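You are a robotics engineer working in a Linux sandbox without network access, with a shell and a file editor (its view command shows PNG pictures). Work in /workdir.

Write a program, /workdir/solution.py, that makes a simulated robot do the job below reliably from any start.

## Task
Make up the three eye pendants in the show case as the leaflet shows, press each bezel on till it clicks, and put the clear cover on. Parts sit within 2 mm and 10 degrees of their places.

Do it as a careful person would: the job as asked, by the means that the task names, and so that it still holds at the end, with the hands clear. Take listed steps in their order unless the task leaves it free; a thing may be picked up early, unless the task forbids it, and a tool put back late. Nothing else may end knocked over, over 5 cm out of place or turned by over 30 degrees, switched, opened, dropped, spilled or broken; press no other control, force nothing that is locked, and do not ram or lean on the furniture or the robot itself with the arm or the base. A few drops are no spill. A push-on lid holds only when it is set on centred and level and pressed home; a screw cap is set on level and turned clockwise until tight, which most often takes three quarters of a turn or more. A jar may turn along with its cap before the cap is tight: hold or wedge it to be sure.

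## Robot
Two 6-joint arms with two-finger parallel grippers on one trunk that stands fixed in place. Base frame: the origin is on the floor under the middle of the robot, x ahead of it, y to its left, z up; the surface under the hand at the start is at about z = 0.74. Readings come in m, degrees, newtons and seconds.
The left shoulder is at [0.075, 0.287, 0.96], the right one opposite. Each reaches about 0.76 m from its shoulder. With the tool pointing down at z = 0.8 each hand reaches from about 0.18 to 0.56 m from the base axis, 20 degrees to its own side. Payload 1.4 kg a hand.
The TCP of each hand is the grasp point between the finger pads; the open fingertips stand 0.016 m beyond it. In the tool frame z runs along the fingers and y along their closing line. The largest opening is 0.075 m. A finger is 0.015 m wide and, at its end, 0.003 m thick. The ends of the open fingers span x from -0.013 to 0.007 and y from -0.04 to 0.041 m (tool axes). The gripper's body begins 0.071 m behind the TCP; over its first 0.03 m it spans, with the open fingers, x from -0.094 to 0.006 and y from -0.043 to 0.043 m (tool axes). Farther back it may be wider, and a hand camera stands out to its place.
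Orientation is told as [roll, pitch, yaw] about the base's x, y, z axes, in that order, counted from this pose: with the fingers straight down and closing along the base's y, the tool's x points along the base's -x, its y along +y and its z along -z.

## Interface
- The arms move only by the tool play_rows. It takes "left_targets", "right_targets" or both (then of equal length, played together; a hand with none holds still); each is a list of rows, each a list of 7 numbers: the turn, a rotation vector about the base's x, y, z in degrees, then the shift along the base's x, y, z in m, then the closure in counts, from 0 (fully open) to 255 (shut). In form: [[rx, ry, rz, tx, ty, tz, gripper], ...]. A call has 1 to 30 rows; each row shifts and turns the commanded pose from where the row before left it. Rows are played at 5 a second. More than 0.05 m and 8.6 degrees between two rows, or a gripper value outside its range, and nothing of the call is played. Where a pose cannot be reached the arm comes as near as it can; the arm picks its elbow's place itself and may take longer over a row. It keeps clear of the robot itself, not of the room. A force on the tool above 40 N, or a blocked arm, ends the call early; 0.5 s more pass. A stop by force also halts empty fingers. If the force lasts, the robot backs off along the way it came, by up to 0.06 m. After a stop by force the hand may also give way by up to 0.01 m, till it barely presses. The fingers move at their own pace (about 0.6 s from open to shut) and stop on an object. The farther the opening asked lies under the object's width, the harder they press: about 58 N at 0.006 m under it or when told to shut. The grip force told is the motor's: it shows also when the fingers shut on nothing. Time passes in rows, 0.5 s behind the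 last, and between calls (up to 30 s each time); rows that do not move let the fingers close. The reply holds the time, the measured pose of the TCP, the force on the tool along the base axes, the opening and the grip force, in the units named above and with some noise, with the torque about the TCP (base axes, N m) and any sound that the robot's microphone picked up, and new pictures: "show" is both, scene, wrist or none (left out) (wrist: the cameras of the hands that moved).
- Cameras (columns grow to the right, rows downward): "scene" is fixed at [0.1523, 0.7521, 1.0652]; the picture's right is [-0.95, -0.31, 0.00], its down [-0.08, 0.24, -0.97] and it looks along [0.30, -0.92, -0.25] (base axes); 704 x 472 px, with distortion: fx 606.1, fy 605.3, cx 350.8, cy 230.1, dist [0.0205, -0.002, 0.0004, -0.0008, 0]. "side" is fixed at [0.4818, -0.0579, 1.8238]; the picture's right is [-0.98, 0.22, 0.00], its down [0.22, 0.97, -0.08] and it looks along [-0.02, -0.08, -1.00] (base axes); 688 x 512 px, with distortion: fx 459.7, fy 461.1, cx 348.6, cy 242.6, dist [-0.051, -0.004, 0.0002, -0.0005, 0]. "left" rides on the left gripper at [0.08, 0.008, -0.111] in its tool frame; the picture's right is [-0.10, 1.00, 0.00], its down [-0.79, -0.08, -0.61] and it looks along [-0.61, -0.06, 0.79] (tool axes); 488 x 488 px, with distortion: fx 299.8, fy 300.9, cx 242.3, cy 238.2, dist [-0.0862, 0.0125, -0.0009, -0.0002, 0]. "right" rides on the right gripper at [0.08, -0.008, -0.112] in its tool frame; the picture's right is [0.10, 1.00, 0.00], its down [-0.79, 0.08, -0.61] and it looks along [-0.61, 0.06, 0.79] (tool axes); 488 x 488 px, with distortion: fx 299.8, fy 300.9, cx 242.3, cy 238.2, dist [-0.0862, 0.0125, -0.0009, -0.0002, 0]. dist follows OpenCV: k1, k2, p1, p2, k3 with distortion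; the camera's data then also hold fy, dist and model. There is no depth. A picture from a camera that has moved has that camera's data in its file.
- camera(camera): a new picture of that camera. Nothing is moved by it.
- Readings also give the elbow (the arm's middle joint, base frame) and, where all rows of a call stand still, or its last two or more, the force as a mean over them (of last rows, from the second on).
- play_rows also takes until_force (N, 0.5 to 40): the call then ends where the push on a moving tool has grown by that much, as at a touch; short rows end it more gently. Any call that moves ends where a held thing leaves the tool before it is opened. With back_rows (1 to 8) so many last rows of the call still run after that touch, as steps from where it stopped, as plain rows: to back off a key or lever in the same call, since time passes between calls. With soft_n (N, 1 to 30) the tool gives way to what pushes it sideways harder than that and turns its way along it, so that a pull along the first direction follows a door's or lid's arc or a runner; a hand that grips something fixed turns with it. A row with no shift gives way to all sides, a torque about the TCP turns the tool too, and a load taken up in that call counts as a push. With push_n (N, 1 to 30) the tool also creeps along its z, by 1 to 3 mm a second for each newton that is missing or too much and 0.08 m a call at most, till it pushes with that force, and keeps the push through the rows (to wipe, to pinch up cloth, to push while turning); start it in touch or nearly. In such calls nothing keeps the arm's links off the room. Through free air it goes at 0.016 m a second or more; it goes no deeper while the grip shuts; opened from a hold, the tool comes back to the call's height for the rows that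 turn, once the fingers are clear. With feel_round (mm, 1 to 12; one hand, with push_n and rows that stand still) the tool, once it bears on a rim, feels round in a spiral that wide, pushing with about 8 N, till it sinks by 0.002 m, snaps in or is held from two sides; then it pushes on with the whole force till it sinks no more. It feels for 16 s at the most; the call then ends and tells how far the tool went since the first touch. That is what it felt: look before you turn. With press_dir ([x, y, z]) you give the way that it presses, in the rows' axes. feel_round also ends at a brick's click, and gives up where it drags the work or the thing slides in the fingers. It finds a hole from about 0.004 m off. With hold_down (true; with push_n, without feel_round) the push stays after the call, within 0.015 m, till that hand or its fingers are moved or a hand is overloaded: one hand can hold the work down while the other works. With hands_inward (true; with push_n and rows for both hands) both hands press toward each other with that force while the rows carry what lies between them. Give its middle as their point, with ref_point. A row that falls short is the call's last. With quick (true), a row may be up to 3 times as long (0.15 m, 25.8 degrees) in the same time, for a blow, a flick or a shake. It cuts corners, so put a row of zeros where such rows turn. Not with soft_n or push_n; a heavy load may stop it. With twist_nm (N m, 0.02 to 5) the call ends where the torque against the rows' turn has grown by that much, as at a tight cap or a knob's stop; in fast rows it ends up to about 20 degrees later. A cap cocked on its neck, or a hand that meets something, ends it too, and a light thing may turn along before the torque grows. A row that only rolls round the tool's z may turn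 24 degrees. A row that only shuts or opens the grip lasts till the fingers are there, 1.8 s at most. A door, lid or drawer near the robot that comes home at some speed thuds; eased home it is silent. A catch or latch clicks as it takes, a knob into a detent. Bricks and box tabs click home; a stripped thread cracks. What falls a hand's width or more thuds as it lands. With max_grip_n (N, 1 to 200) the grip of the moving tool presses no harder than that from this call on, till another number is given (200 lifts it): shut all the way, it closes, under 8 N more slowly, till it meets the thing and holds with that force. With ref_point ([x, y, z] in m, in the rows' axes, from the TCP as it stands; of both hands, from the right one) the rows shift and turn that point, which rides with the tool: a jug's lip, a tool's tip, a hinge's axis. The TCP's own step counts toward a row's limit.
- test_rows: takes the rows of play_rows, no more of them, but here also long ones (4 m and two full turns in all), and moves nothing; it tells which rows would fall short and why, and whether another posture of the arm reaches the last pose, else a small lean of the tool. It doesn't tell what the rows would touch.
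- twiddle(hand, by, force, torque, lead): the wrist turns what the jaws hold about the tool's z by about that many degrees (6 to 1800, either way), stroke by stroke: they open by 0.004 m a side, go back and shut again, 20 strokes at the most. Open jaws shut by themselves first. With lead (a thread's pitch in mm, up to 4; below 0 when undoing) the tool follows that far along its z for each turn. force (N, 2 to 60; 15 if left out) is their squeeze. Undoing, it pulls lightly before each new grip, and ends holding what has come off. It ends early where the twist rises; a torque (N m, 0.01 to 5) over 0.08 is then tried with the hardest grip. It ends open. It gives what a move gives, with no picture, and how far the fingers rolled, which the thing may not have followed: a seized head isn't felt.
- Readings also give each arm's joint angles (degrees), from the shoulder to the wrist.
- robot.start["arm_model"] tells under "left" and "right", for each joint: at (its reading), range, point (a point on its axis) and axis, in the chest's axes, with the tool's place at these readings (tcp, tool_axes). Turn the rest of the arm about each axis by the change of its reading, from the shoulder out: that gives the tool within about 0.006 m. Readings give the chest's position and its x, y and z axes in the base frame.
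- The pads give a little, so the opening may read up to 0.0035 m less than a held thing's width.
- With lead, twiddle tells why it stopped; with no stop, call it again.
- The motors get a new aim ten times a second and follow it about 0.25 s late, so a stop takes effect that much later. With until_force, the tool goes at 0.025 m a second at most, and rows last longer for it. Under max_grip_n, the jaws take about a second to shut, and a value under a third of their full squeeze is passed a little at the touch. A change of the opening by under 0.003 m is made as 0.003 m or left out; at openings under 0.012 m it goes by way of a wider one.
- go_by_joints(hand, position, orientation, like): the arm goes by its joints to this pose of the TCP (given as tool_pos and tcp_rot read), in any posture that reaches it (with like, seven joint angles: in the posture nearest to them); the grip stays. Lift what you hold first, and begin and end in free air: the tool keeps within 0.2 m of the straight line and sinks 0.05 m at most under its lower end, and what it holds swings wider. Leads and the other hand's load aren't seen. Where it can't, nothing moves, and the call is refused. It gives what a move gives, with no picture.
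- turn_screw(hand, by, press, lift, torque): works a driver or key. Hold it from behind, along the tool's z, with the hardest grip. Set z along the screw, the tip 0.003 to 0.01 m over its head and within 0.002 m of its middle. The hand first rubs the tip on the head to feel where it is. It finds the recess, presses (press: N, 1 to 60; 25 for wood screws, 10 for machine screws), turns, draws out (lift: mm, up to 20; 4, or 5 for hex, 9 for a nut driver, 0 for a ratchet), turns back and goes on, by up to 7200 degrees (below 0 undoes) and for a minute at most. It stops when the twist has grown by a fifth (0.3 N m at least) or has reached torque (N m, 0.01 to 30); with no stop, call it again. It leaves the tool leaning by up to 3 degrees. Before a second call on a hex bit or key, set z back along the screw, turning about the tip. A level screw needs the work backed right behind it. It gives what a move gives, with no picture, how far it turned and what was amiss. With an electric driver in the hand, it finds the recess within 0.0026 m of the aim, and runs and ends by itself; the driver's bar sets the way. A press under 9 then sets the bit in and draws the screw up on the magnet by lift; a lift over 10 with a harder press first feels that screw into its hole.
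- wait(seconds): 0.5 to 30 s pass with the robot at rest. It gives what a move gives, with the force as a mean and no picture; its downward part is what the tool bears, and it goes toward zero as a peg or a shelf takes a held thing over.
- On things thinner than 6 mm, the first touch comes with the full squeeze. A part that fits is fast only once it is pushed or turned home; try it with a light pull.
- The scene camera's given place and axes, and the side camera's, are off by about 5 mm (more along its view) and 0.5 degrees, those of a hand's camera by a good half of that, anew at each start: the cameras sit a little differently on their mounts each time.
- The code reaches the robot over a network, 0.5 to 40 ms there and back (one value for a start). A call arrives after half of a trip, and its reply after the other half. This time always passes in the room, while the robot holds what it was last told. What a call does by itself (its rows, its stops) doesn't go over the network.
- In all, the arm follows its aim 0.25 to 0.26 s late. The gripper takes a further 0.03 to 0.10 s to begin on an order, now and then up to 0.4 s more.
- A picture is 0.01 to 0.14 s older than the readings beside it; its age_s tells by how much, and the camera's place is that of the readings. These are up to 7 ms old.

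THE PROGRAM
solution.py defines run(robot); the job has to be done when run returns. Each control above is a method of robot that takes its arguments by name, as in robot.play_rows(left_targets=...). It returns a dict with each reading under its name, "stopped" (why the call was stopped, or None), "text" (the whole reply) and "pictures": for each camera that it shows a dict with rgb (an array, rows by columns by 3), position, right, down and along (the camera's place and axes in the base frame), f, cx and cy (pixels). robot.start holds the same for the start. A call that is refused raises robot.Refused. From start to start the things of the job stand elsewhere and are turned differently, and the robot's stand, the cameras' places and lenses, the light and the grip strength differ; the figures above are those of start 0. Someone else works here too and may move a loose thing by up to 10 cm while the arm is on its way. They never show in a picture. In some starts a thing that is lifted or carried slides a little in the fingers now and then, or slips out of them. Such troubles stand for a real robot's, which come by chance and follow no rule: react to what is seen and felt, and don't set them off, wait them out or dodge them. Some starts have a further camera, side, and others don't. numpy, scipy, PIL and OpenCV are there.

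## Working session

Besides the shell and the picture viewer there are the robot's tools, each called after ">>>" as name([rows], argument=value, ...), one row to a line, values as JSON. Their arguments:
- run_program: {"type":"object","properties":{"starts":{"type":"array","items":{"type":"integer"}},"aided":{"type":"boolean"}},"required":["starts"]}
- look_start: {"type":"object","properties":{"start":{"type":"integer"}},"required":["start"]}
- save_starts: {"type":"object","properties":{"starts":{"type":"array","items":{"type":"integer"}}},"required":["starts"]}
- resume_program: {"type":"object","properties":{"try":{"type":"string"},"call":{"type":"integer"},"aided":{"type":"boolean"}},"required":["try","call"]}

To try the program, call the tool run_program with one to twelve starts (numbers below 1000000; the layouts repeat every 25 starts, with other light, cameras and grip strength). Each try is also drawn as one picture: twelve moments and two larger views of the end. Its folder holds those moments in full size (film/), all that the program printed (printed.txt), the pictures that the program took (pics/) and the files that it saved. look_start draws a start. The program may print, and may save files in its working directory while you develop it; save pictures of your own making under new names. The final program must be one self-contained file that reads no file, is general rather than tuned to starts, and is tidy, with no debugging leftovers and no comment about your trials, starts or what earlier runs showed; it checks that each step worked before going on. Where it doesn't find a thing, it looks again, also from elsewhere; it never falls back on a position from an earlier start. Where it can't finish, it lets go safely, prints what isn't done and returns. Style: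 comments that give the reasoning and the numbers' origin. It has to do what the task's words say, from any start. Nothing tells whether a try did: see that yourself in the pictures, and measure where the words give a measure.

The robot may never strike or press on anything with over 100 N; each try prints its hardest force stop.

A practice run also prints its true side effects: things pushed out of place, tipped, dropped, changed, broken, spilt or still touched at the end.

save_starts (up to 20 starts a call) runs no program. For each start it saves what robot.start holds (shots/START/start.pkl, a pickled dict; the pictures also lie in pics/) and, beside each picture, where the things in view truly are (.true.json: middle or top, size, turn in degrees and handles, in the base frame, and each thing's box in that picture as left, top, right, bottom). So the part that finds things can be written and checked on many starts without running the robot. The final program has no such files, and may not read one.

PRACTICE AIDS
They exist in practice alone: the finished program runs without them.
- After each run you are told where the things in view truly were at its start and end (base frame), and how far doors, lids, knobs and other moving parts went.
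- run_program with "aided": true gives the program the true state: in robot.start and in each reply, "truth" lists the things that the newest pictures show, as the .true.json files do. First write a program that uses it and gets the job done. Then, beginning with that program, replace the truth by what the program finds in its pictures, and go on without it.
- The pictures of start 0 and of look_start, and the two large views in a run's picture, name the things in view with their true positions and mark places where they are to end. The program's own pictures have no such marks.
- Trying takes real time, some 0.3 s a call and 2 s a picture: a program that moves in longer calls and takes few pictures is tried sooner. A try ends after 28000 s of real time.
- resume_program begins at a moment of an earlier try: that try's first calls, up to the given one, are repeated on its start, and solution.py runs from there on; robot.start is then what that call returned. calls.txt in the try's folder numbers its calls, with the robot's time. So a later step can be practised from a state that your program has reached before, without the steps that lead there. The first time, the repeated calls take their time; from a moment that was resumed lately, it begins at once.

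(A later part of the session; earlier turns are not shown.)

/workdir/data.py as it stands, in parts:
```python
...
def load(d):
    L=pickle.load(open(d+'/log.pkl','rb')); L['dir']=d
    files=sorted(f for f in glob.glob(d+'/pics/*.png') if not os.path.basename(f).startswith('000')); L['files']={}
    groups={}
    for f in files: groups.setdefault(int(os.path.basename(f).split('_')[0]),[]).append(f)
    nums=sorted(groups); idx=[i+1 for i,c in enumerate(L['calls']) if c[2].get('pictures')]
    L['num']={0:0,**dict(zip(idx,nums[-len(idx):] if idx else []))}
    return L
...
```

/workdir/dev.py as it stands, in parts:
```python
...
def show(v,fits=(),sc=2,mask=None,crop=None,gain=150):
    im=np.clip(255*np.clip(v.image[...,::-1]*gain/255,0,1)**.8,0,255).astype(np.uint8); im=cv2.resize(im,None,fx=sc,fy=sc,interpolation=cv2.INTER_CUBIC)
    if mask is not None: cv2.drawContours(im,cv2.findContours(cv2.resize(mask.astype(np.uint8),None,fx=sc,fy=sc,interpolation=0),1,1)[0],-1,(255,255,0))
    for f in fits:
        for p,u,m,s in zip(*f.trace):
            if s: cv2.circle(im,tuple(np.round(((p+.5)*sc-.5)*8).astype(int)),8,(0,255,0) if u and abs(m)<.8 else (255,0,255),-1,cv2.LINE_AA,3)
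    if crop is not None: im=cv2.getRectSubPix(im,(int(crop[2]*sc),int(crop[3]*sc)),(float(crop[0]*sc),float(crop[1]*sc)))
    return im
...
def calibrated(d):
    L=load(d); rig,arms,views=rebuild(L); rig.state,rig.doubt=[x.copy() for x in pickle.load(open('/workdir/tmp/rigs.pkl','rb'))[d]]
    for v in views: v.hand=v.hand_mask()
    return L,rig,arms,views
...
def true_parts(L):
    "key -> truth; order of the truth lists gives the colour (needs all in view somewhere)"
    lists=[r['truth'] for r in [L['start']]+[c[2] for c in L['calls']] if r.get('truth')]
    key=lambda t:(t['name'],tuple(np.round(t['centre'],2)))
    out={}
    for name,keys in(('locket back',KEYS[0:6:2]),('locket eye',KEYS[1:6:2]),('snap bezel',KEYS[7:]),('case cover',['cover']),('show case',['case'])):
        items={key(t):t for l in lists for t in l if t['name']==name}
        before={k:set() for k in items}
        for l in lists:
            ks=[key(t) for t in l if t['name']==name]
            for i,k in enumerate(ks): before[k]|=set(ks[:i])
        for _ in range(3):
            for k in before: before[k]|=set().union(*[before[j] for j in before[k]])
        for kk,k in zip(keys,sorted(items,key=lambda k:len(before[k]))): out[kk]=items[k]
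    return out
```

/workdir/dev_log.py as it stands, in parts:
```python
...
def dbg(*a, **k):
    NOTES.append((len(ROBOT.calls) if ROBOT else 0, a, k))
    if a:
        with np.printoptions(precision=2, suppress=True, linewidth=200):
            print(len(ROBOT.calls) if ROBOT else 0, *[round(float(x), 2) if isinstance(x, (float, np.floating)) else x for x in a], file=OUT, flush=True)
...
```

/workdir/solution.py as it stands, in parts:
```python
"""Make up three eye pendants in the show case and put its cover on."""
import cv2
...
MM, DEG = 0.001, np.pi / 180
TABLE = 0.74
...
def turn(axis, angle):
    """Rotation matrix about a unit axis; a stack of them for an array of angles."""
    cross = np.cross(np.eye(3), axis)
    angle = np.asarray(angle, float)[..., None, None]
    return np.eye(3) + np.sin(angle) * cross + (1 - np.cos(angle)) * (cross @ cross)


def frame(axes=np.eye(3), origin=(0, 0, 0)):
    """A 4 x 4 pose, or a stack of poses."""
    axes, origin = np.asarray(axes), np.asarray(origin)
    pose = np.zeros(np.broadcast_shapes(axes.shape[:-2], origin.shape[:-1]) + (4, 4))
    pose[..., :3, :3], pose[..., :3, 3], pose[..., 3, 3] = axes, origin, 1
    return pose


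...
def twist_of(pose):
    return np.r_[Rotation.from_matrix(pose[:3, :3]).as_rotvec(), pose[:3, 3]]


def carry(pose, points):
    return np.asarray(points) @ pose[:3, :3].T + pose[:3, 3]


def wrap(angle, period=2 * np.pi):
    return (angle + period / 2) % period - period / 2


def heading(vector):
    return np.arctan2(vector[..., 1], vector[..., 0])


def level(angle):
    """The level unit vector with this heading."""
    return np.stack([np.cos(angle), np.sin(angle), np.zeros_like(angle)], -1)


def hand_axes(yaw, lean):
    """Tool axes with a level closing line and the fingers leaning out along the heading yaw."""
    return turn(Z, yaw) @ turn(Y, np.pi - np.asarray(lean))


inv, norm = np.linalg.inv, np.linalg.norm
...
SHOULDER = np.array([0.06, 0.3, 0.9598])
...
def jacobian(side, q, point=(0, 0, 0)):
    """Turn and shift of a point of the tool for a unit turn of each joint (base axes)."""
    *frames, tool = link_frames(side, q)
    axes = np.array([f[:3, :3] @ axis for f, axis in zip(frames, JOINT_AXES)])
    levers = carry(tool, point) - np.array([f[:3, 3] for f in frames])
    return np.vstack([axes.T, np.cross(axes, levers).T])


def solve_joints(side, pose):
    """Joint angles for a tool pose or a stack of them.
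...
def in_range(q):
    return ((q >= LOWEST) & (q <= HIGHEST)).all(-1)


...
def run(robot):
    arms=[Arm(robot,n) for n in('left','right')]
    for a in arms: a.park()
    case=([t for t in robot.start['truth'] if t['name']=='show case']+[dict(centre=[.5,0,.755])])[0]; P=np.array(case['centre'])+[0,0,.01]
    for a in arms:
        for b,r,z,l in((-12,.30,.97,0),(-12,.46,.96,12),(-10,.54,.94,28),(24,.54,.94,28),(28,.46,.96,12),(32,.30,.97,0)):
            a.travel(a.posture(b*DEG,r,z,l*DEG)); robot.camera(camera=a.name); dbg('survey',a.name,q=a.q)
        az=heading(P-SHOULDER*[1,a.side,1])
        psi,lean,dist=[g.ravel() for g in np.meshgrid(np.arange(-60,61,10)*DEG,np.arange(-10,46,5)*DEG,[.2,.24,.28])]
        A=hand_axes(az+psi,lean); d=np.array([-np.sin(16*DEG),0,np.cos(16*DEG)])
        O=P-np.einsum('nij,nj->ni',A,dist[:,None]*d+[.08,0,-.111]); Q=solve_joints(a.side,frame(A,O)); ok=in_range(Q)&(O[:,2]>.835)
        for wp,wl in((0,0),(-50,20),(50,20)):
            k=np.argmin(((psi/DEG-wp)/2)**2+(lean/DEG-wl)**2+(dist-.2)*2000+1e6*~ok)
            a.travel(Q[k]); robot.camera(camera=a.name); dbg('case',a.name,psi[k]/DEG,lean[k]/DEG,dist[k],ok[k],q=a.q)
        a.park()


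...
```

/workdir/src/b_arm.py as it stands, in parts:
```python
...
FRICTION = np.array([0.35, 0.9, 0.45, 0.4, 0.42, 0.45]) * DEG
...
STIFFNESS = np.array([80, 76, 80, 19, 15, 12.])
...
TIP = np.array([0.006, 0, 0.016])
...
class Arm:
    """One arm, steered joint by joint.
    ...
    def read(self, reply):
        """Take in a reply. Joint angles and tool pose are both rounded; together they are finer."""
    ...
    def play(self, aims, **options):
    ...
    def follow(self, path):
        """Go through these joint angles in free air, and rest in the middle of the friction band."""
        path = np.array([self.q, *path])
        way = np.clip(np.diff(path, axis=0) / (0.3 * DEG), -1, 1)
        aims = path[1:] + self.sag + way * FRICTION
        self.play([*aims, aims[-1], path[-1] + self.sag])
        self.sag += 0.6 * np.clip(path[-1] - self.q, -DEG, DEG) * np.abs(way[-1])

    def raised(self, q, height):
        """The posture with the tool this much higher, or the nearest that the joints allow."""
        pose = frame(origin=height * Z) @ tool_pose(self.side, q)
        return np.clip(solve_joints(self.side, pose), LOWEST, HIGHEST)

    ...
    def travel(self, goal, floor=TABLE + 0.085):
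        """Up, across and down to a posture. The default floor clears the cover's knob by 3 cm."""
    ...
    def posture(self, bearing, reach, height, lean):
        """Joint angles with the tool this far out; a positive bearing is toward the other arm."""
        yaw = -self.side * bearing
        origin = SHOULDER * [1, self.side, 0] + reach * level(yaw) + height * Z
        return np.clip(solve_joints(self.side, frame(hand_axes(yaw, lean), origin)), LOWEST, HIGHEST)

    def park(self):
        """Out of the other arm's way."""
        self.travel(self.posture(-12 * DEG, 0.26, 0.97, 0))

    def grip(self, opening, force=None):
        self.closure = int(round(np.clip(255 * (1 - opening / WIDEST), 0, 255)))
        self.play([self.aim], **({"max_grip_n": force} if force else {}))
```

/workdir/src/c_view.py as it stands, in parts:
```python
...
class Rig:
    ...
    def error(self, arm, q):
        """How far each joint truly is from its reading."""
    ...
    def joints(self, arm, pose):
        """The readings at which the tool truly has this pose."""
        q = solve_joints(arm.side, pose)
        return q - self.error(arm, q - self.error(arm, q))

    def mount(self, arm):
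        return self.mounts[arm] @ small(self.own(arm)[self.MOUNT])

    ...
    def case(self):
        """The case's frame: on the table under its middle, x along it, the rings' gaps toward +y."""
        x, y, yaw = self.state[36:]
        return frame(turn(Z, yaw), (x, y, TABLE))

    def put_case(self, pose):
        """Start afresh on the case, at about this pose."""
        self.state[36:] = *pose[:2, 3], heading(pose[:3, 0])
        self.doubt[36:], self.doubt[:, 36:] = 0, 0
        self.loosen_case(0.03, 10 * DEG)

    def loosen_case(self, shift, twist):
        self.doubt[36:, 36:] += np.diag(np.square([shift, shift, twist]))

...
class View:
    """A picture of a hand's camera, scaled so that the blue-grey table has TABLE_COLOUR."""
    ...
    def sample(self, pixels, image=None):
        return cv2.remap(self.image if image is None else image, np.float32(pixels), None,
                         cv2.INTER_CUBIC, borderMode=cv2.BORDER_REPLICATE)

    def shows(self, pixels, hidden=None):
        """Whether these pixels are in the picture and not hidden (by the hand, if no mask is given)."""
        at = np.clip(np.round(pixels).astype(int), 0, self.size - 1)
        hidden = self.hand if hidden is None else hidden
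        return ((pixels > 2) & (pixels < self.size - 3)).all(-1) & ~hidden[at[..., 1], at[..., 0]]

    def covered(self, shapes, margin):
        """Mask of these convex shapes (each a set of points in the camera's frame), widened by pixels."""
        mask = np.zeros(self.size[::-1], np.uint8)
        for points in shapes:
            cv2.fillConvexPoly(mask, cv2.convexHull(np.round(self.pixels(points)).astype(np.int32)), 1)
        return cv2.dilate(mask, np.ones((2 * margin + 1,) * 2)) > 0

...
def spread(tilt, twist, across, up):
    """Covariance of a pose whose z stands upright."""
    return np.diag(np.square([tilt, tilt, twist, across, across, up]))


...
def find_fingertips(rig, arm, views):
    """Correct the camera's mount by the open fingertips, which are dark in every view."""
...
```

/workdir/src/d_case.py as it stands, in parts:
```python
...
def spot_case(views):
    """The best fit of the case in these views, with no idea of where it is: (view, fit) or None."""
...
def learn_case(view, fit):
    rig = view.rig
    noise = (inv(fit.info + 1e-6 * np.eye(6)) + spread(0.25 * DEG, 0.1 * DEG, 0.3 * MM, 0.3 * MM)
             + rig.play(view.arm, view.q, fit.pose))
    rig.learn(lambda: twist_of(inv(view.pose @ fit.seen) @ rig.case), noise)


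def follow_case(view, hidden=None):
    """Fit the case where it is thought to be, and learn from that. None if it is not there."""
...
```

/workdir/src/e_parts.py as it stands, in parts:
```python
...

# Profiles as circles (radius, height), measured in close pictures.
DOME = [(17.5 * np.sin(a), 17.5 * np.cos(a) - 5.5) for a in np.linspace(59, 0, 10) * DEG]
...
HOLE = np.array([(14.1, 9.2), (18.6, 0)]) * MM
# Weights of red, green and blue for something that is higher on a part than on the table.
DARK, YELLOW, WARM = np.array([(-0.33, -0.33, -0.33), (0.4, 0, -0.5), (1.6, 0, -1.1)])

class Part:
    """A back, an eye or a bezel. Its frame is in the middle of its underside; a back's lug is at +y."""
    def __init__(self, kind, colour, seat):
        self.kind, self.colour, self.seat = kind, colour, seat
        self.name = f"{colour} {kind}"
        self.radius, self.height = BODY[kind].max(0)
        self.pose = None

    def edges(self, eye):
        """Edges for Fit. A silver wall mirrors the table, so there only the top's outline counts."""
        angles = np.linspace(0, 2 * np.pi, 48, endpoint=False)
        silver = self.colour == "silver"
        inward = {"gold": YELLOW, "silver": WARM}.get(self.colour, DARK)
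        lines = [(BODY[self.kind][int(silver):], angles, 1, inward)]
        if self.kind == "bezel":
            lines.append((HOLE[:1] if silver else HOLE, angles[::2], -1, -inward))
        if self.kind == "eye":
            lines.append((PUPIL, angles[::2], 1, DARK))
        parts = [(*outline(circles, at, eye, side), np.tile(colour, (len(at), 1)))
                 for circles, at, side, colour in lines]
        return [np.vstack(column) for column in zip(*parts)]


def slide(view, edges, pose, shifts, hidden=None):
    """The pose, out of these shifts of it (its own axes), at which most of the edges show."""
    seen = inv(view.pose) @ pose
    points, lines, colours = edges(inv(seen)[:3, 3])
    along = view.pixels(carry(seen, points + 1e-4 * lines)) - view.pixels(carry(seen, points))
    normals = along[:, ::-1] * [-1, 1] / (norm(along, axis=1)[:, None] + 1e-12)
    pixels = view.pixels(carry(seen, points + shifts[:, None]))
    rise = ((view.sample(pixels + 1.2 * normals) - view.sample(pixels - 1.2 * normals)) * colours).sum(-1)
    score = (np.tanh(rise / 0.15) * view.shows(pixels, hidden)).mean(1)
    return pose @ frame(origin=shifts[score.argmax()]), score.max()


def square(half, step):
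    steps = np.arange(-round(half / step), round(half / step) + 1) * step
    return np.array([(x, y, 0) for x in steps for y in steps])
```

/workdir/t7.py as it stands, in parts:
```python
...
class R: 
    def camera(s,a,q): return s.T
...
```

View /workdir/tmp/s.png

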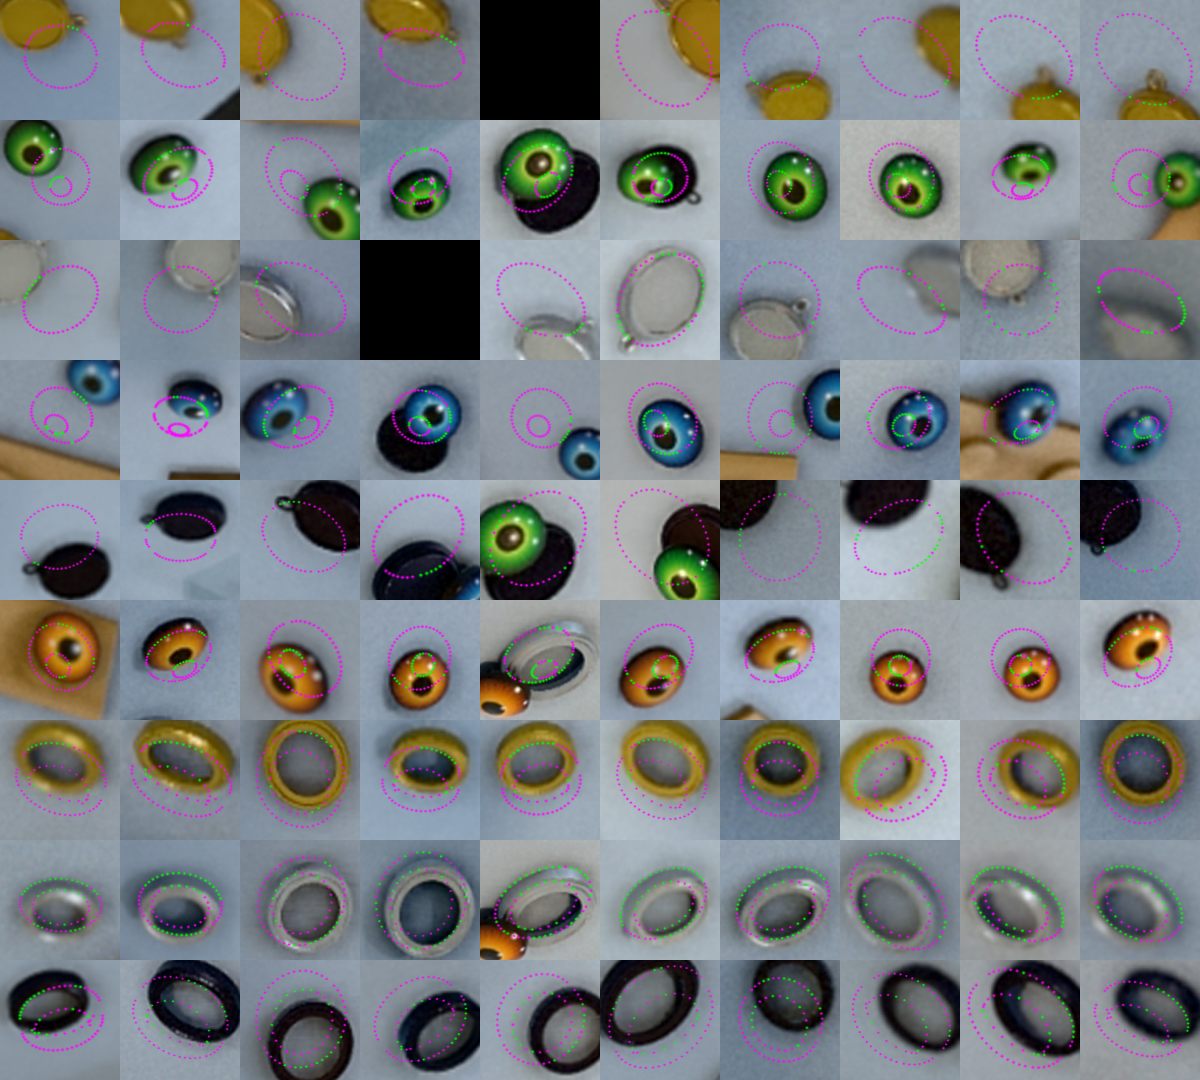

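```bash
cd /workdir; python - <<'E'
s=open('src/e_parts.py').read()
s=s.replace('''# Weights of red, green and blue for something that is higher on a part than on the table.
DARK, YELLOW, WARM = np.array([(-0.33, -0.33, -0.33), (0.4, 0, -0.5), (1.6, 0, -1.1)])''','''# Weights of red, green and blue for something that rises from a dark, gold or silver part to the table.
OFF_DARK, OFF_GOLD, OFF_SILVER = np.array([(0.33, 0.33, 0.33), (-0.4, 0, 0.5), (-1.6, 0, 1.1)])''').replace('inward = {"gold": YELLOW, "silver": WARM}.get(self.colour, DARK)','off = {"gold": OFF_GOLD, "silver": OFF_SILVER}.get(self.colour, OFF_DARK)').replace('inward','off').replace('1, DARK)','1, OFF_DARK)')
open('src/e_parts.py','w').write(s)
E
python t8.py
```

```text
back gold 24 s [0.83, 0.9, 0.94] sh [0.65, 0.99, 1.0] 
   R [0.71, 0.81, 0.97] G/R [0.7, 0.76, 0.79] B/R [0.02, 0.05, 0.07] relB/R [0.02, 0.04, 0.06] mid [0.44, 0.5, 0.59] mid/top [0.99, 1.02, 1.06]
eye green 29 s [0.56, 0.99, 1.0] sh [0.72, 0.89, 1.0] 
   R [0.33, 0.46, 0.62] G/R [1.52, 1.91, 2.34] B/R [0.29, 0.51, 0.81] relB/R [0.25, 0.41, 0.64] mid [0.02, 0.08, 0.26] mid/top [0.03, 0.14, 0.49]
back silver 21 s [0.29, 0.54, 0.91] sh [0.37, 0.79, 0.99] 
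   R [0.67, 0.79, 0.97] G/R [0.95, 1.01, 1.03] B/R [0.84, 0.95, 0.99] relB/R [0.69, 0.77, 0.85] mid [0.68, 0.81, 0.94] mid/top [0.99, 1.04, 1.06]
eye blue 22 s [0.84, 0.98, 1.0] sh [0.76, 0.88, 1.0] 
   R [0.18, 0.25, 0.5] G/R [1.58, 2.42, 3.56] B/R [2.07, 3.34, 5.13] relB/R [1.57, 2.53, 4.2] mid [0.04, 0.08, 0.29] mid/top [0.08, 0.13, 0.41]
back black 25 s [0.68, 0.98, 1.0] sh [0.67, 0.98, 1.0] 
   R [0.03, 0.06, 0.13] G/R [0.24, 0.51, 1.49] B/R [0.16, 0.52, 2.53] relB/R [0.14, 0.41, 2.06] mid [0.02, 0.04, 0.32] mid/top [0.41, 1.06, 2.68]
eye orange 20 s [0.87, 0.97, 1.0] sh [0.77, 0.92, 1.0] 
   R [0.87, 1.13, 1.46] G/R [0.55, 0.6, 0.75] B/R [0.05, 0.12, 0.31] relB/R [0.04, 0.09, 0.24] mid [0.04, 0.07, 0.18] mid/top [0.06, 0.11, 0.24]
bezel gold 29 s [0.82, 0.89, 0.93] sh [0.65, 0.89, 0.98] 
   R [0.71, 0.82, 1.02] G/R [0.73, 0.78, 0.82] B/R [0.08, 0.17, 0.31] relB/R [0.06, 0.14, 0.27] mid [0.39, 0.59, 0.83] mid/top [0.76, 1.08, 1.47]
bezel silver 24 s [0.41, 0.81, 0.98] sh [0.47, 0.88, 1.0] 
   R [0.69, 0.76, 1.04] G/R [0.86, 1.0, 1.04] B/R [0.63, 0.96, 1.05] relB/R [0.59, 0.79, 0.89] mid [0.39, 0.54, 0.75] mid/top [0.5, 0.72, 0.87]
bezel black 22 s [0.76, 0.95, 0.99] sh [0.58, 0.92, 0.99] 
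   R [0.01, 0.04, 0.09] G/R [0.34, 0.61, 1.99] B/R [0.4, 0.84, 8.78] relB/R [0.33, 0.71, 7.39] mid [0.34, 0.61, 0.79] mid/top [6.21, 14.37, 25.05]
out [0.73, 0.82, 1.05] [0.85, 0.91, 1.02] [0.75, 0.99, 1.24]
```

View /workdir/tmp/s.png

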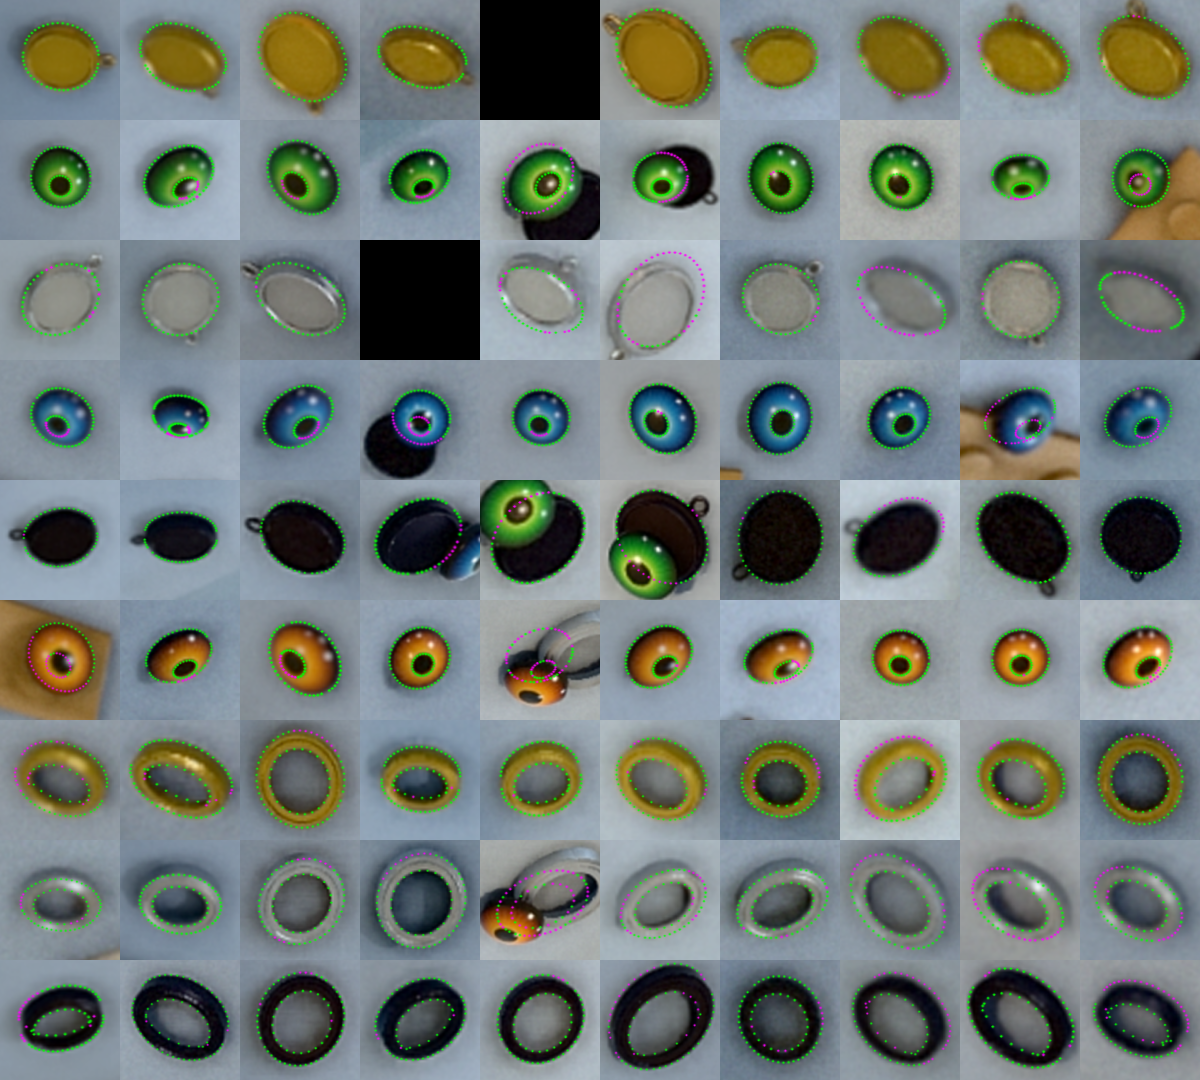

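```bash
cd /workdir
python - <<'E'
s=open('src/b_arm.py').read()
s=s.replace('''    def grip(self, opening''','''    def lever(self, q):
        """How far the fingertips sink for a radian of the shoulder joint."""
        return -jacobian(self.side, q, TIP)[5, 1]

    def sink(self, depth):
        """Lower the hand by the shoulder joint alone: the others stick, and so add no scatter."""
        aim = self.aim.copy()
        aim[1] = self.q[1] + self.sag[1] + FRICTION[1] + depth / self.lever(self.q)
        self.play([*np.linspace(self.aim, aim, 4)[1:], aim])

    def push(self, force, point=TIP, rows=3):
        """Bear on something with this force at this point of the tool; no force relaxes the arm."""
        wind = jacobian(self.side, self.q, point)[3:].T @ force / STIFFNESS
        aim = self.q + self.sag + wind + np.clip(wind, -FRICTION, FRICTION)
        self.play([*np.linspace(self.aim, aim, rows + 1)[1:], aim])

    def grip(self, opening''')
open('src/b_arm.py','w').write(s)
s=open('src/e_parts.py').read()
s=s.replace('''def slide(view, edges, pose, shifts, hidden=None):
    """The pose, out of these shifts of it (its own axes), at which most of the edges show."""
    seen = inv(view.pose) @ pose
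    points, lines, colours = edges(inv(seen)[:3, 3])
    along = view.pixels(carry(seen, points + 1e-4 * lines)) - view.pixels(carry(seen, points))
    normals = along[:, ::-1] * [-1, 1] / (norm(along, axis=1)[:, None] + 1e-12)
    pixels = view.pixels(carry(seen, points + shifts[:, None]))
    rise = ((view.sample(pixels + 1.2 * normals) - view.sample(pixels - 1.2 * normals)) * colours).sum(-1)
    score = (np.tanh(rise / 0.15) * view.shows(pixels, hidden)).mean(1)
    return pose @ frame(origin=shifts[score.argmax()]), score.max()
''','''def evidence(view, seen, points, lines, colours, hidden=None):
    """From -1 to 1: how clearly each row of points lies on edges. seen is the model's pose in the camera."""
    pixels = view.pixels(carry(seen, points))
    along = view.pixels(carry(seen, points + 1e-4 * lines)) - pixels
    normals = along[..., ::-1] * [-1, 1] / (norm(along, axis=-1)[..., None] + 1e-12)
    rise = ((view.sample(pixels + 1.2 * normals) - view.sample(pixels - 1.2 * normals)) * colours).sum(-1)
    return (np.tanh(rise / 0.15) * view.shows(pixels, hidden)).mean(1)


def slide(view, edges, pose, shifts, hidden=None):
    """The pose, out of these shifts of it (its own axes), at which most of the edges show."""
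    seen = inv(view.pose) @ pose
    points, lines, colours = edges(inv(seen)[:3, 3])
    score = evidence(view, seen, points + shifts[:, None], lines, colours, hidden)
    return pose @ frame(origin=shifts[score.argmax()]), score.max()


def turn_to_lug(view, part, pose):
    """The back's pose turned so that its lug is at +y, and how clearly the lug shows."""
    turns = turn(Z, np.arange(0, 360, 1.5) * DEG)
    angles = np.linspace(-15, 195, 16) * DEG
    points, lines = LUG + LUG_RADIUS * level(angles), level(angles + np.pi / 2)
    score = evidence(view, inv(view.pose) @ pose, points @ turns.mT, lines @ turns.mT, part.off)
    score = sum(np.roll(score, k) for k in range(-2, 3)) / 5
    return pose @ frame(turns[score.argmax()]), score.max()
''').replace('''        off = {"gold": OFF_GOLD, "silver": OFF_SILVER}.get(self.colour, OFF_DARK)
''','').replace('angles, 1, off)','angles, 1, self.off)').replace('-1, -off)','-1, -self.off)').replace('''        self.pose = None
''','''        self.off = {"gold": OFF_GOLD, "silver": OFF_SILVER}.get(colour, OFF_DARK)
        self.pose = None
''').replace('''# Weights of red''','''LUG, LUG_RADIUS = np.array([0, 24, 2.5]) * MM, 4.4 * MM
# Weights of red''')
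open('src/e_parts.py','w').write(s)
E
cat > build.py <<'E'
"""python build.py [final | extra.py ...]"""
import glob,sys,re
text=''.join(open(f).read().rstrip('\n')+'\n\n\n' for f in sorted(glob.glob('/workdir/src/[a-z]_*.py')))
if sys.argv[1:]==['final']:
    text=''.join(l for l in text.splitlines(True) if not l.rstrip().endswith('#DBG')).rstrip('\n')+'\n'
else:
    text+=''.join(open(f).read()+'\n' for f in sys.argv[1:])+open('/workdir/dev_log.py').read()
compile(text,'solution.py','exec'); open('/workdir/solution.py','w').write(text)
E
cat > e9.py <<'E'
YAWS,LEANS=np.arange(0,360,5)*DEG,np.arange(5,46,5)*DEG
def grip_pose(yaw,lean,point):
    "tool pose that holds a level part whose underside's middle is at point"
    A=hand_axes(yaw,lean); ahead=(4*MM*np.cos(lean*1.2)**2)[...,None]*level(yaw)
    return frame(A,point-ahead-A@TIP)
def costs(rig,arm,point,dl=0):
    yaw,lean=np.meshgrid(YAWS,LEANS+dl,indexing='ij'); q=solve_joints(arm.side,grip_pose(yaw,lean,point))
    q=q-rig.error(arm,q.reshape(-1,6)[np.argmax(in_range(q))])
    c=(np.maximum(0,65*DEG-q[...,2])/(20*DEG))**2+(lean/(30*DEG))**2+(q[...,5]/(80*DEG))**2+(q[...,4]/(30*DEG))**2
    return np.where(in_range(q)&(lean<46*DEG),c,np.inf)
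def run(robot):
    arms=[Arm(robot,n) for n in('left','right')]; rig=Rig(robot,arms)
    def look(a):
        r=robot.camera(camera=a.name); v=View(rig,a,r['pictures'][a.name]); v.truth=r['truth']; dbg(rig=rig.state.copy()); return v
    for a in arms: a.park()
    T0=robot.start['truth']; case=[t for t in T0 if t['name']=='show case'][0]; P=np.array(case['centre'])+[0,0,.01]
    def view_pose(a,P,wp,wl,dists=(.2,.24,.28)):
        az=heading(P-SHOULDER*[1,a.side,1])
        psi,lean,dist=[g.ravel() for g in np.meshgrid(np.arange(-60,61,10)*DEG,np.arange(-10,46,5)*DEG,dists)]
        A=hand_axes(az+psi,lean); d=np.array([-np.sin(16*DEG),0,np.cos(16*DEG)])
        O=P-np.einsum('nij,nj->ni',A,dist[:,None]*d+[.08,0,-.111]); Q=solve_joints(a.side,frame(A,O)); ok=in_range(Q)&(O[:,2]>.835)
        return Q[np.argmin(((psi/DEG-wp)/2)**2+(lean/DEG-wl)**2+(dist-.2)*2000+1e6*~ok)]
    a=arms[1]; V=[]
    for b,r,z,l in((-12,.30,.97,0),(-12,.46,.96,12),(28,.46,.96,12)):
        a.travel(a.posture(b*DEG,r,z,l*DEG)); V.append(look(a))
    for wp,wl in((0,0),(-50,20),(50,20)):
        a.travel(view_pose(a,P,wp,wl)); V.append(look(a))
    find_fingertips(rig,a,V); b=spot_case(V[3:]); rig.put_case(b[1].pose); learn_case(*b)
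    for v in V:
        if v is not b[0]: follow_case(v)
    def truth(name,k):
        seen={}
        for t in T0+[t for v in V for t in v.truth]:
            if t['name']==name: seen.setdefault(tuple(np.round(t['centre'],2)),t)
        return [t for t in T0 if t['name']==name][k]
    fix=rig.case@inv(frame(turn(Z,case['yaw']*DEG),(*case['centre'][:2],TABLE)))
    def report(v,tag):
        c=[t for t in v.truth if t['name']=='show case']
        if c:
            C=inv(frame(turn(Z,c[0]['yaw']*DEG),(*c[0]['centre'][:2],TABLE)))
            dbg(tag,'case',c[0]['centre'],c[0]['yaw'],[(t['name'][-4:],(carry(C,t['centre'])*1e3).round().astype(int).tolist(),t['tilt'],round(wrap(t['yaw']-c[0]['yaw'],360))) for t in v.truth if t['name'][:4] in('lock','snap') and abs(carry(C,t['centre'])[1])<.04 and abs(carry(C,t['centre'])[0])<.1])
    def aim_at(goal,tol=1.2*MM,gap=9*MM):
        q=rig.joints(a,goal); q[1]-=gap/a.lever(q)
        for k in range(5):
            if k==0: a.follow(np.linspace(a.q,q,5)[1:])
            else: a.follow([a.raised(q,.012),a.raised(q,.006),q])
            z=a.q.copy(); z[1]+=(carry(rig.tool(a),TIP)-carry(goal,TIP))[2]/a.lever(z)
            e=carry(rig.tool(a,z),TIP)-carry(goal,TIP); dbg('  aim',k,e*1e3)
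            if norm(e[:2])<tol: break
        return (carry(rig.tool(a),TIP)-carry(goal,TIP))[2]
    up=lambda h:frame(origin=h*Z)
    for kind,name,colours in(('back','locket back',('gold','silver','black')),('eye','locket eye',('green','blue','orange')),('bezel','snap bezel',('gold','silver','black'))):
      for k in range(3):
        part=Part(kind,colours[k],k); t=truth(name,k); p=carry(fix,t['centre']); p[2]=TABLE
        if kind!='back' and k not in done: continue
        if kind=='back' and k==0: done=set()
        done.discard(k)
        if t['tilt']>3 or norm((p-SHOULDER*[1,-1,1])[:2])>.65: dbg('skip',part.name); continue
        a.travel(view_pose(a,p,0,0,(.17,.2,.24))); v=look(a)
        pose,s=slide(v,part.edges,frame(origin=p),square(.02,1.5*MM)); f=Fit(v,part.edges,pose,spread(1*DEG,1e-3,3*MM,2*MM),(2,1.5,1.5)); pose=f.pose
        dyaw=[0]; dbg(part=part.name,pose=pose,stage='look')
        if kind=='back':
            pose,ls=turn_to_lug(v,part,pose); dbg('lug',ls,heading(pose[:3,0])/DEG,t['yaw'])
        dbg(part.name,s,f.share,(pose[:3,3]-p)*1e3)
        alpha={'back':10,'eye':5,'bezel':0}[kind]*DEG; top={'back':30,'eye':34.5,'bezel':31}[kind]*MM
        seat=carry(rig.case,[*SEATS[k,:2],top]); c1=costs(rig,a,pose[:3,3]); c2=costs(rig,a,seat,alpha)
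        if kind=='back':
            d=round((heading(rig.case[:3,0])-heading(pose[:3,0]))/(5*DEG)); c=c1+np.roll(c2,-d,0)
            c[np.abs(np.sin(YAWS-heading(pose[:3,0])))<np.sin(40*DEG)]=np.inf
            i,j=np.unravel_index(c.argmin(),c.shape); best=c.min()
        else:
            c=c1.min(0)+c2.min(0); j=c.argmin(); i=c1[:,j].argmin(); yaw2=YAWS[c2[:,j].argmin()]; best=c.min()
        if not np.isfinite(best): dbg('no way'); continue
        yaw,lean=YAWS[i],LEANS[j]; dbg(' plan',yaw/DEG,lean/DEG,best)
        a.grip(2*part.radius+14*MM)
        a.travel(rig.joints(a,up(.045)@grip_pose(yaw,lean,pose[:3,3]))); v=look(a)
        pose,s=slide(v,part.edges,pose,square(.008,MM)); f=Fit(v,part.edges,pose,spread(1*DEG,1e-3,3*MM,2*MM),(2,1.5,1.5)); pose=f.pose; dbg(' hover',s,f.share,(pose[:3,3]-p)*1e3,part=part.name,pose=pose,stage='hover')
        goal=grip_pose(yaw,lean,pose[:3,3]); gap=aim_at(goal,2*MM); a.sink(gap+4*MM); tip=lambda:(carry(rig.tool(a),TIP)-carry(goal,TIP))*1e3
        dbg(' sunk',tip(),a.force); a.sink(4*MM); dbg(' sunk',tip(),a.force); a.push(-1.5*Z); dbg(' eased',tip(),a.force)
        a.grip(0,25); dbg(' gripped',tip(),a.opening*1e3,a.squeeze)
        tool=rig.tool(a); pose=pose.copy(); pose[2,3]=carry(tool,TIP)[2]; held=inv(tool)@pose; held[1,3]=0
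        a.follow([a.raised(a.q,h) for h in(.01,.025,.05)]); v=look(a); tool=rig.tool(a)
        fwd=(tool@held)[:3,:3].T@level(yaw); pose,s=slide(v,part.edges,tool@held,np.outer(np.arange(-8,8.1,.5)*MM,fwd))
        f=Fit(v,part.edges,pose,spread(1*DEG,1e-3,2*MM,.4*MM),(2,1.5,1.5)); pose=f.pose
        if kind=='back': pose,ls=turn_to_lug(v,part,pose); dbg(' lug',ls,heading((inv(tool@held)@pose)[:3,0])/DEG)
        dbg(' in hand',s,f.share,held[:3,3]*1e3,(inv(tool)@pose)[:3,3]*1e3,a.opening*1e3,part=part.name,pose=pose,stage='held'); held=inv(tool)@pose
        def place_pose(case,offset):
            if kind=='back': y2=yaw+heading(case[:3,0])-heading(pose[:3,0])
            else: y2=yaw2
            A=hand_axes(y2,lean+alpha); return frame(A,carry(case,[*SEATS[k,:2],top])+offset*level(y2)-A@held[:3,3]),y2
        off={'back':3.5,'eye':2.5,'bezel':0}[kind]*MM
        a.travel(rig.joints(a,up(.035)@place_pose(rig.case,off)[0]),TABLE+.07); v=look(a)
        hid=v.hand|v.covered([carry(inv(rig.mount(a))@held,np.vstack([level(np.linspace(0,6.3,20))*(part.radius+(.009 if kind=='back' else 0))+z*Z for z in(0,.012)]))],2)
        rig.loosen_case(MM,.3*DEG); f=follow_case(v,hid); C=v.pose@f.seen if f else rig.case; dbg(' case',f and f.share,f and f.count,twist_of(inv(rig.case)@C)*np.repeat([1/DEG,1e3],3))
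        goal,y2=place_pose(C,off); G=inv(frame(turn(Z,y2),carry(C,[*SEATS[k,:2],top]))); at=lambda:carry(G@rig.tool(a),held[:3,3])*1e3
        dbg(' psi',wrap(y2-a.q[0])/DEG,a.q/DEG)
        gap=aim_at(goal,1.5*MM,12*MM); a.sink(gap+3*MM); dbg(' landed',at(),a.force); look(a)
        if kind!='bezel':
            for F in(1,2,3):
                a.push(-F*level(y2)-1.0*Z,held[:3,3]); dbg(' pulled',F,at(),a.force)
            look(a)
        else:
            for F in(3,10,20,28):
                a.push(-F*Z,held[:3,3]); dbg(' pressed',F,at(),a.force,'click' in a.heard)
            look(a)
        a.push(-.5*Z); dbg(' relaxed',at(),a.force)
        a.grip(2*part.radius+6*MM); dbg(' opened',at(),a.opening*1e3)
        a.follow([a.raised(a.q,h) for h in(.01,.025,.05)]); v=look(a); report(v,'DONE '+part.name); done.add(k)
    a.park()
E
python - <<'E'
import pickle,json,glob,numpy as np
for n in range(25):
    T=[t for f in glob.glob(f'/workdir/shots/{n}/pics/*side.true.json') for t in json.load(open(f))['things']]
    r=lambda t:np.hypot(t['centre'][0]-.06,t['centre'][1]+.3)
    g=lambda nm:' '.join('%2d%s'%(r(t)*100,'t' if t['tilt']>3 else '') for t in T if t['name']==nm)
    print(n,g('show case'),[t['yaw'] for t in T if t['name']=='show case'],'|',g('locket back'),'|',g('locket eye'),'|',g('snap bezel'))
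E
```

```text
0 56 [-82.0] | 50 32 36 | 41 66t 49 | 64 53 47
1 58 [-88.0] | 31 54 51 | 77 58 48 | 47 42 38
2 67 [-107.0] | 50 52 42 | 52 83 65 | 39 62 32
3 59 [-90.0] | 50 58 48 | 50 63 75 | 41 51 41
4 63 [-112.0] | 37 58 47 | 61t 48 82 | 37 48 50
5 52 [-21.0] | 45 53 70 | 75t 66 66 | 62 41 67
6 51 [34.0] | 53 30 41 | 52 61 66 | 36 36 51
7 53 [-98.0] | 54 34 41 | 63 61t 52 | 35 25 38
8 49 [93.0] | 35 59 53 | 69 52 62t | 36 56 41
9 47 [103.0] | 43 44 54 | 70 62 64 | 51 34 44
10 51 [-174.0] | 57 40 65 | 50 66 76t | 45 68 72
11 44 [-94.0] | 57 55 50 | 63t 68 72t | 38 52 46
12 54 [11.0] | 42 45 32 | 64 72 51 | 53 37 50
13 48 [178.0] | 57 36 68 | 55 58 65 | 39 68 35
14 57 [7.0] | 44 67 49 | 70 77 52 | 28 46 28
15 34 [-3.0] | 47 51 38 | 48 66t 45 | 56 55 57
16 61 [-48.0] | 48 27 61 | 49t 73 46 | 30 62 42
17 55 [-178.0] | 21 41 51 | 67 70 67 | 56 33 69
18 30 [-3.0] | 49 32 48 | 60 70 71 | 56 48 48
19 33 [74.0] | 48 44 42 | 70 43t 58 | 55 44 45
20 51 [-81.0] | 21 55 35 | 33t 73 46t | 57 43 31
21 44 [-172.0] | 50 60 59 | 66 51 60 | 38 68 36
22 58 [94.0] | 53 31 43 | 42 60 52 | 45 59 54
23 51 [-85.0] | 56 41 33 | 48 61 51t | 61 43 41
24 53 [-78.0] | 37 25 43 | 68 70 41 | 38 51 57
```

```bash
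cd /workdir; python build.py e9.py; python -c "import numpy; print(numpy.__version__)"
```

```text
2.3.5
```

>>> run_program(starts=[15,23], aided=true)

```text
start 15: the program crashed; ended at 220 s after 168 calls; force stops 0; side effects: pendant bezel gold is still touched; picture: runs/013_start15/film.png
truly, at the start (base frame, m): show case middle [0.323, -0.07, 0.755], turned -3.0 degrees; locket back middle [0.531, -0.385, 0.744], turned 145.0 degrees; locket eye middle [0.526, -0.16, 0.746], turned -56.0 degrees; locket back middle [0.511, -0.058, 0.744], turned -94.0 degrees; locket eye middle [0.423, 0.254, 0.751], turned 148.0 degrees; locket back middle [0.432, -0.215, 0.744], turned 7.0 degrees; locket eye middle [0.388, 0.013, 0.746], turned -72.0 degrees; case cover middle [0.582, 0.177, 0.766], turned -108.0 degrees; snap bezel middle [0.626, -0.289, 0.745], turned 51.0 degrees; snap bezel middle [0.465, 0.074, 0.745], turned 152.0 degrees; snap bezel middle [0.621, -0.198, 0.745], turned -84.0 degrees; clay horn middle [0.45, 0.43, 0.76], turned -90.0 degrees; dragon eye middle [0.45, 0.555, 0.75], turned -65.0 degrees; clay horn middle [0.508, 0.43, 0.76], turned -90.0 degrees; drying board middle [0.435, 0.213, 0.747], turned -125.0 degrees; clay eyelid middle [0.533, 0.533, 0.757], turned -94.0 degrees
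truly, at the end (base frame, m): show case middle [0.323, -0.071, 0.755], turned -3.0 degrees; locket back middle [0.268, -0.066, 0.77], turned -6.0 degrees; locket eye middle [0.27, -0.069, 0.78], turned -28.0 degrees; locket back middle [0.327, -0.066, 0.773], turned -7.0 degrees; locket eye middle [0.423, 0.254, 0.751], turned 148.0 degrees; locket back middle [0.379, -0.072, 0.77], turned -5.0 degrees; locket eye middle [0.376, -0.078, 0.78], turned -82.0 degrees; case cover middle [0.582, 0.177, 0.766], turned -108.0 degrees; snap bezel middle [0.272, -0.067, 0.778], turned 101.0 degrees; snap bezel middle [0.465, 0.074, 0.745], turned 152.0 degrees; snap bezel middle [0.621, -0.198, 0.745], turned -84.0 degrees; clay horn middle [0.45, 0.43, 0.76], turned -90.0 degrees; drying board middle [0.435, 0.213, 0.747], turned -125.0 degrees; clay horn middle [0.508, 0.43, 0.76], turned -90.0 degrees; dragon eye middle [0.45, 0.555, 0.75], turned -65.0 degrees; clay horn middle [0.566, 0.43, 0.76], turned -90.0 degrees
Traceback (most recent call last):
  File "solution.py", line 842, in run
    try: _run(ROBOT)
         ~~~~^^^^^^^
  File "solution.py", line 810, in run
    a.push(-F*Z,held[:3,3]); dbg(' pressed',F,at(),a.force,'click' in a.heard)
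    ~~~~~~^^^^^^^^^^^^^^^^^
  File "solution.py", line 261, in push
    self.play([*np.linspace(self.aim, aim, rows + 1)[1:], aim])
    ~~~~~~~~~^^^^^^^^^^^^^^^^^^^^^^^^^^^^^^^^^^^^^^^^^^^^^^^^^^
  File "solution.py", line 203, in play
    raise Trouble(f"the {self.name} arm was stopped: {reply['stopped'] or 'out of reach'}")
<run_path>.Trouble: the right arm was stopped: out of reach

start 23: the program crashed; ended at 184 s after 138 calls; force stops 0; side effects: none; picture: runs/013_start23/film.png
truly, at the start (base frame, m): show case middle [0.556, -0.166, 0.755], turned -85.0 degrees; locket back middle [0.6, -0.461, 0.744], turned -101.0 degrees; locket eye middle [0.422, 0.029, 0.746], turned -88.0 degrees; locket back middle [0.395, -0.55, 0.744], turned -69.0 degrees; locket eye middle [0.453, 0.172, 0.746], turned 44.0 degrees; locket back middle [0.396, -0.342, 0.744], turned -72.0 degrees; locket eye middle [0.497, -0.027, 0.76], turned -177.0 degrees; case cover middle [0.667, 0.139, 0.766], turned -103.0 degrees; snap bezel middle [0.671, -0.266, 0.745], turned 125.0 degrees; snap bezel middle [0.498, -0.313, 0.745], turned -84.0 degrees; snap bezel middle [0.426, -0.113, 0.745], turned 179.0 degrees; drying board middle [0.508, 0.038, 0.747], turned -89.0 degrees; clay horn middle [0.5, 0.28, 0.76], turned -90.0 degrees; clay horn middle [0.558, 0.28, 0.76], turned -90.0 degrees; clay horn middle [0.616, 0.28, 0.76], turned -90.0 degrees; dragon eye middle [0.5, 0.405, 0.75], turned -65.0 degrees
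truly, at the end (base frame, m): show case middle [0.556, -0.166, 0.755], turned -85.0 degrees; locket back middle [0.553, -0.11, 0.77], turned -88.0 degrees; locket eye middle [0.548, -0.11, 0.778], turned -108.0 degrees; locket back middle [0.558, -0.166, 0.77], turned -91.0 degrees; locket eye middle [0.497, -0.183, 0.746], turned -4.0 degrees; locket back middle [0.562, -0.222, 0.77], turned -88.0 degrees; locket eye middle [0.497, -0.027, 0.76], turned -177.0 degrees; case cover middle [0.667, 0.139, 0.766], turned -103.0 degrees; snap bezel middle [0.671, -0.266, 0.745], turned 125.0 degrees; snap bezel middle [0.498, -0.313, 0.745], turned -84.0 degrees; snap bezel middle [0.426, -0.113, 0.745], turned 179.0 degrees; drying board middle [0.508, 0.038, 0.747], turned -89.0 degrees; dragon eye middle [0.5, 0.405, 0.75], turned -65.0 degrees; clay horn middle [0.5, 0.28, 0.76], turned -90.0 degrees; leaflet middle [0.838, -0.288, 0.873], turned -91.0 degrees; clay horn middle [0.558, 0.28, 0.76], turned -90.0 degrees
Traceback (most recent call last):
  File "solution.py", line 842, in run
    try: _run(ROBOT)
         ~~~~^^^^^^^
  File "solution.py", line 803, in run
    gap=aim_at(goal,1.5*MM,12*MM); a.sink(gap+3*MM); dbg(' landed',at(),a.force); look(a)
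                                   ~~~~~~^^^^^^^^^^
  File "solution.py", line 255, in sink
    self.play([*np.linspace(self.aim, aim, 4)[1:], aim])
    ~~~~~~~~~^^^^^^^^^^^^^^^^^^^^^^^^^^^^^^^^^^^^^^^^^^^
  File "solution.py", line 203, in play
    raise Trouble(f"the {self.name} arm was stopped: {reply['stopped'] or 'out of reach'}")
<run_path>.Trouble: the right arm was stopped: stopped in row 4 (right hand): the held thing left the tool; the commanded pose is now the measured one
```

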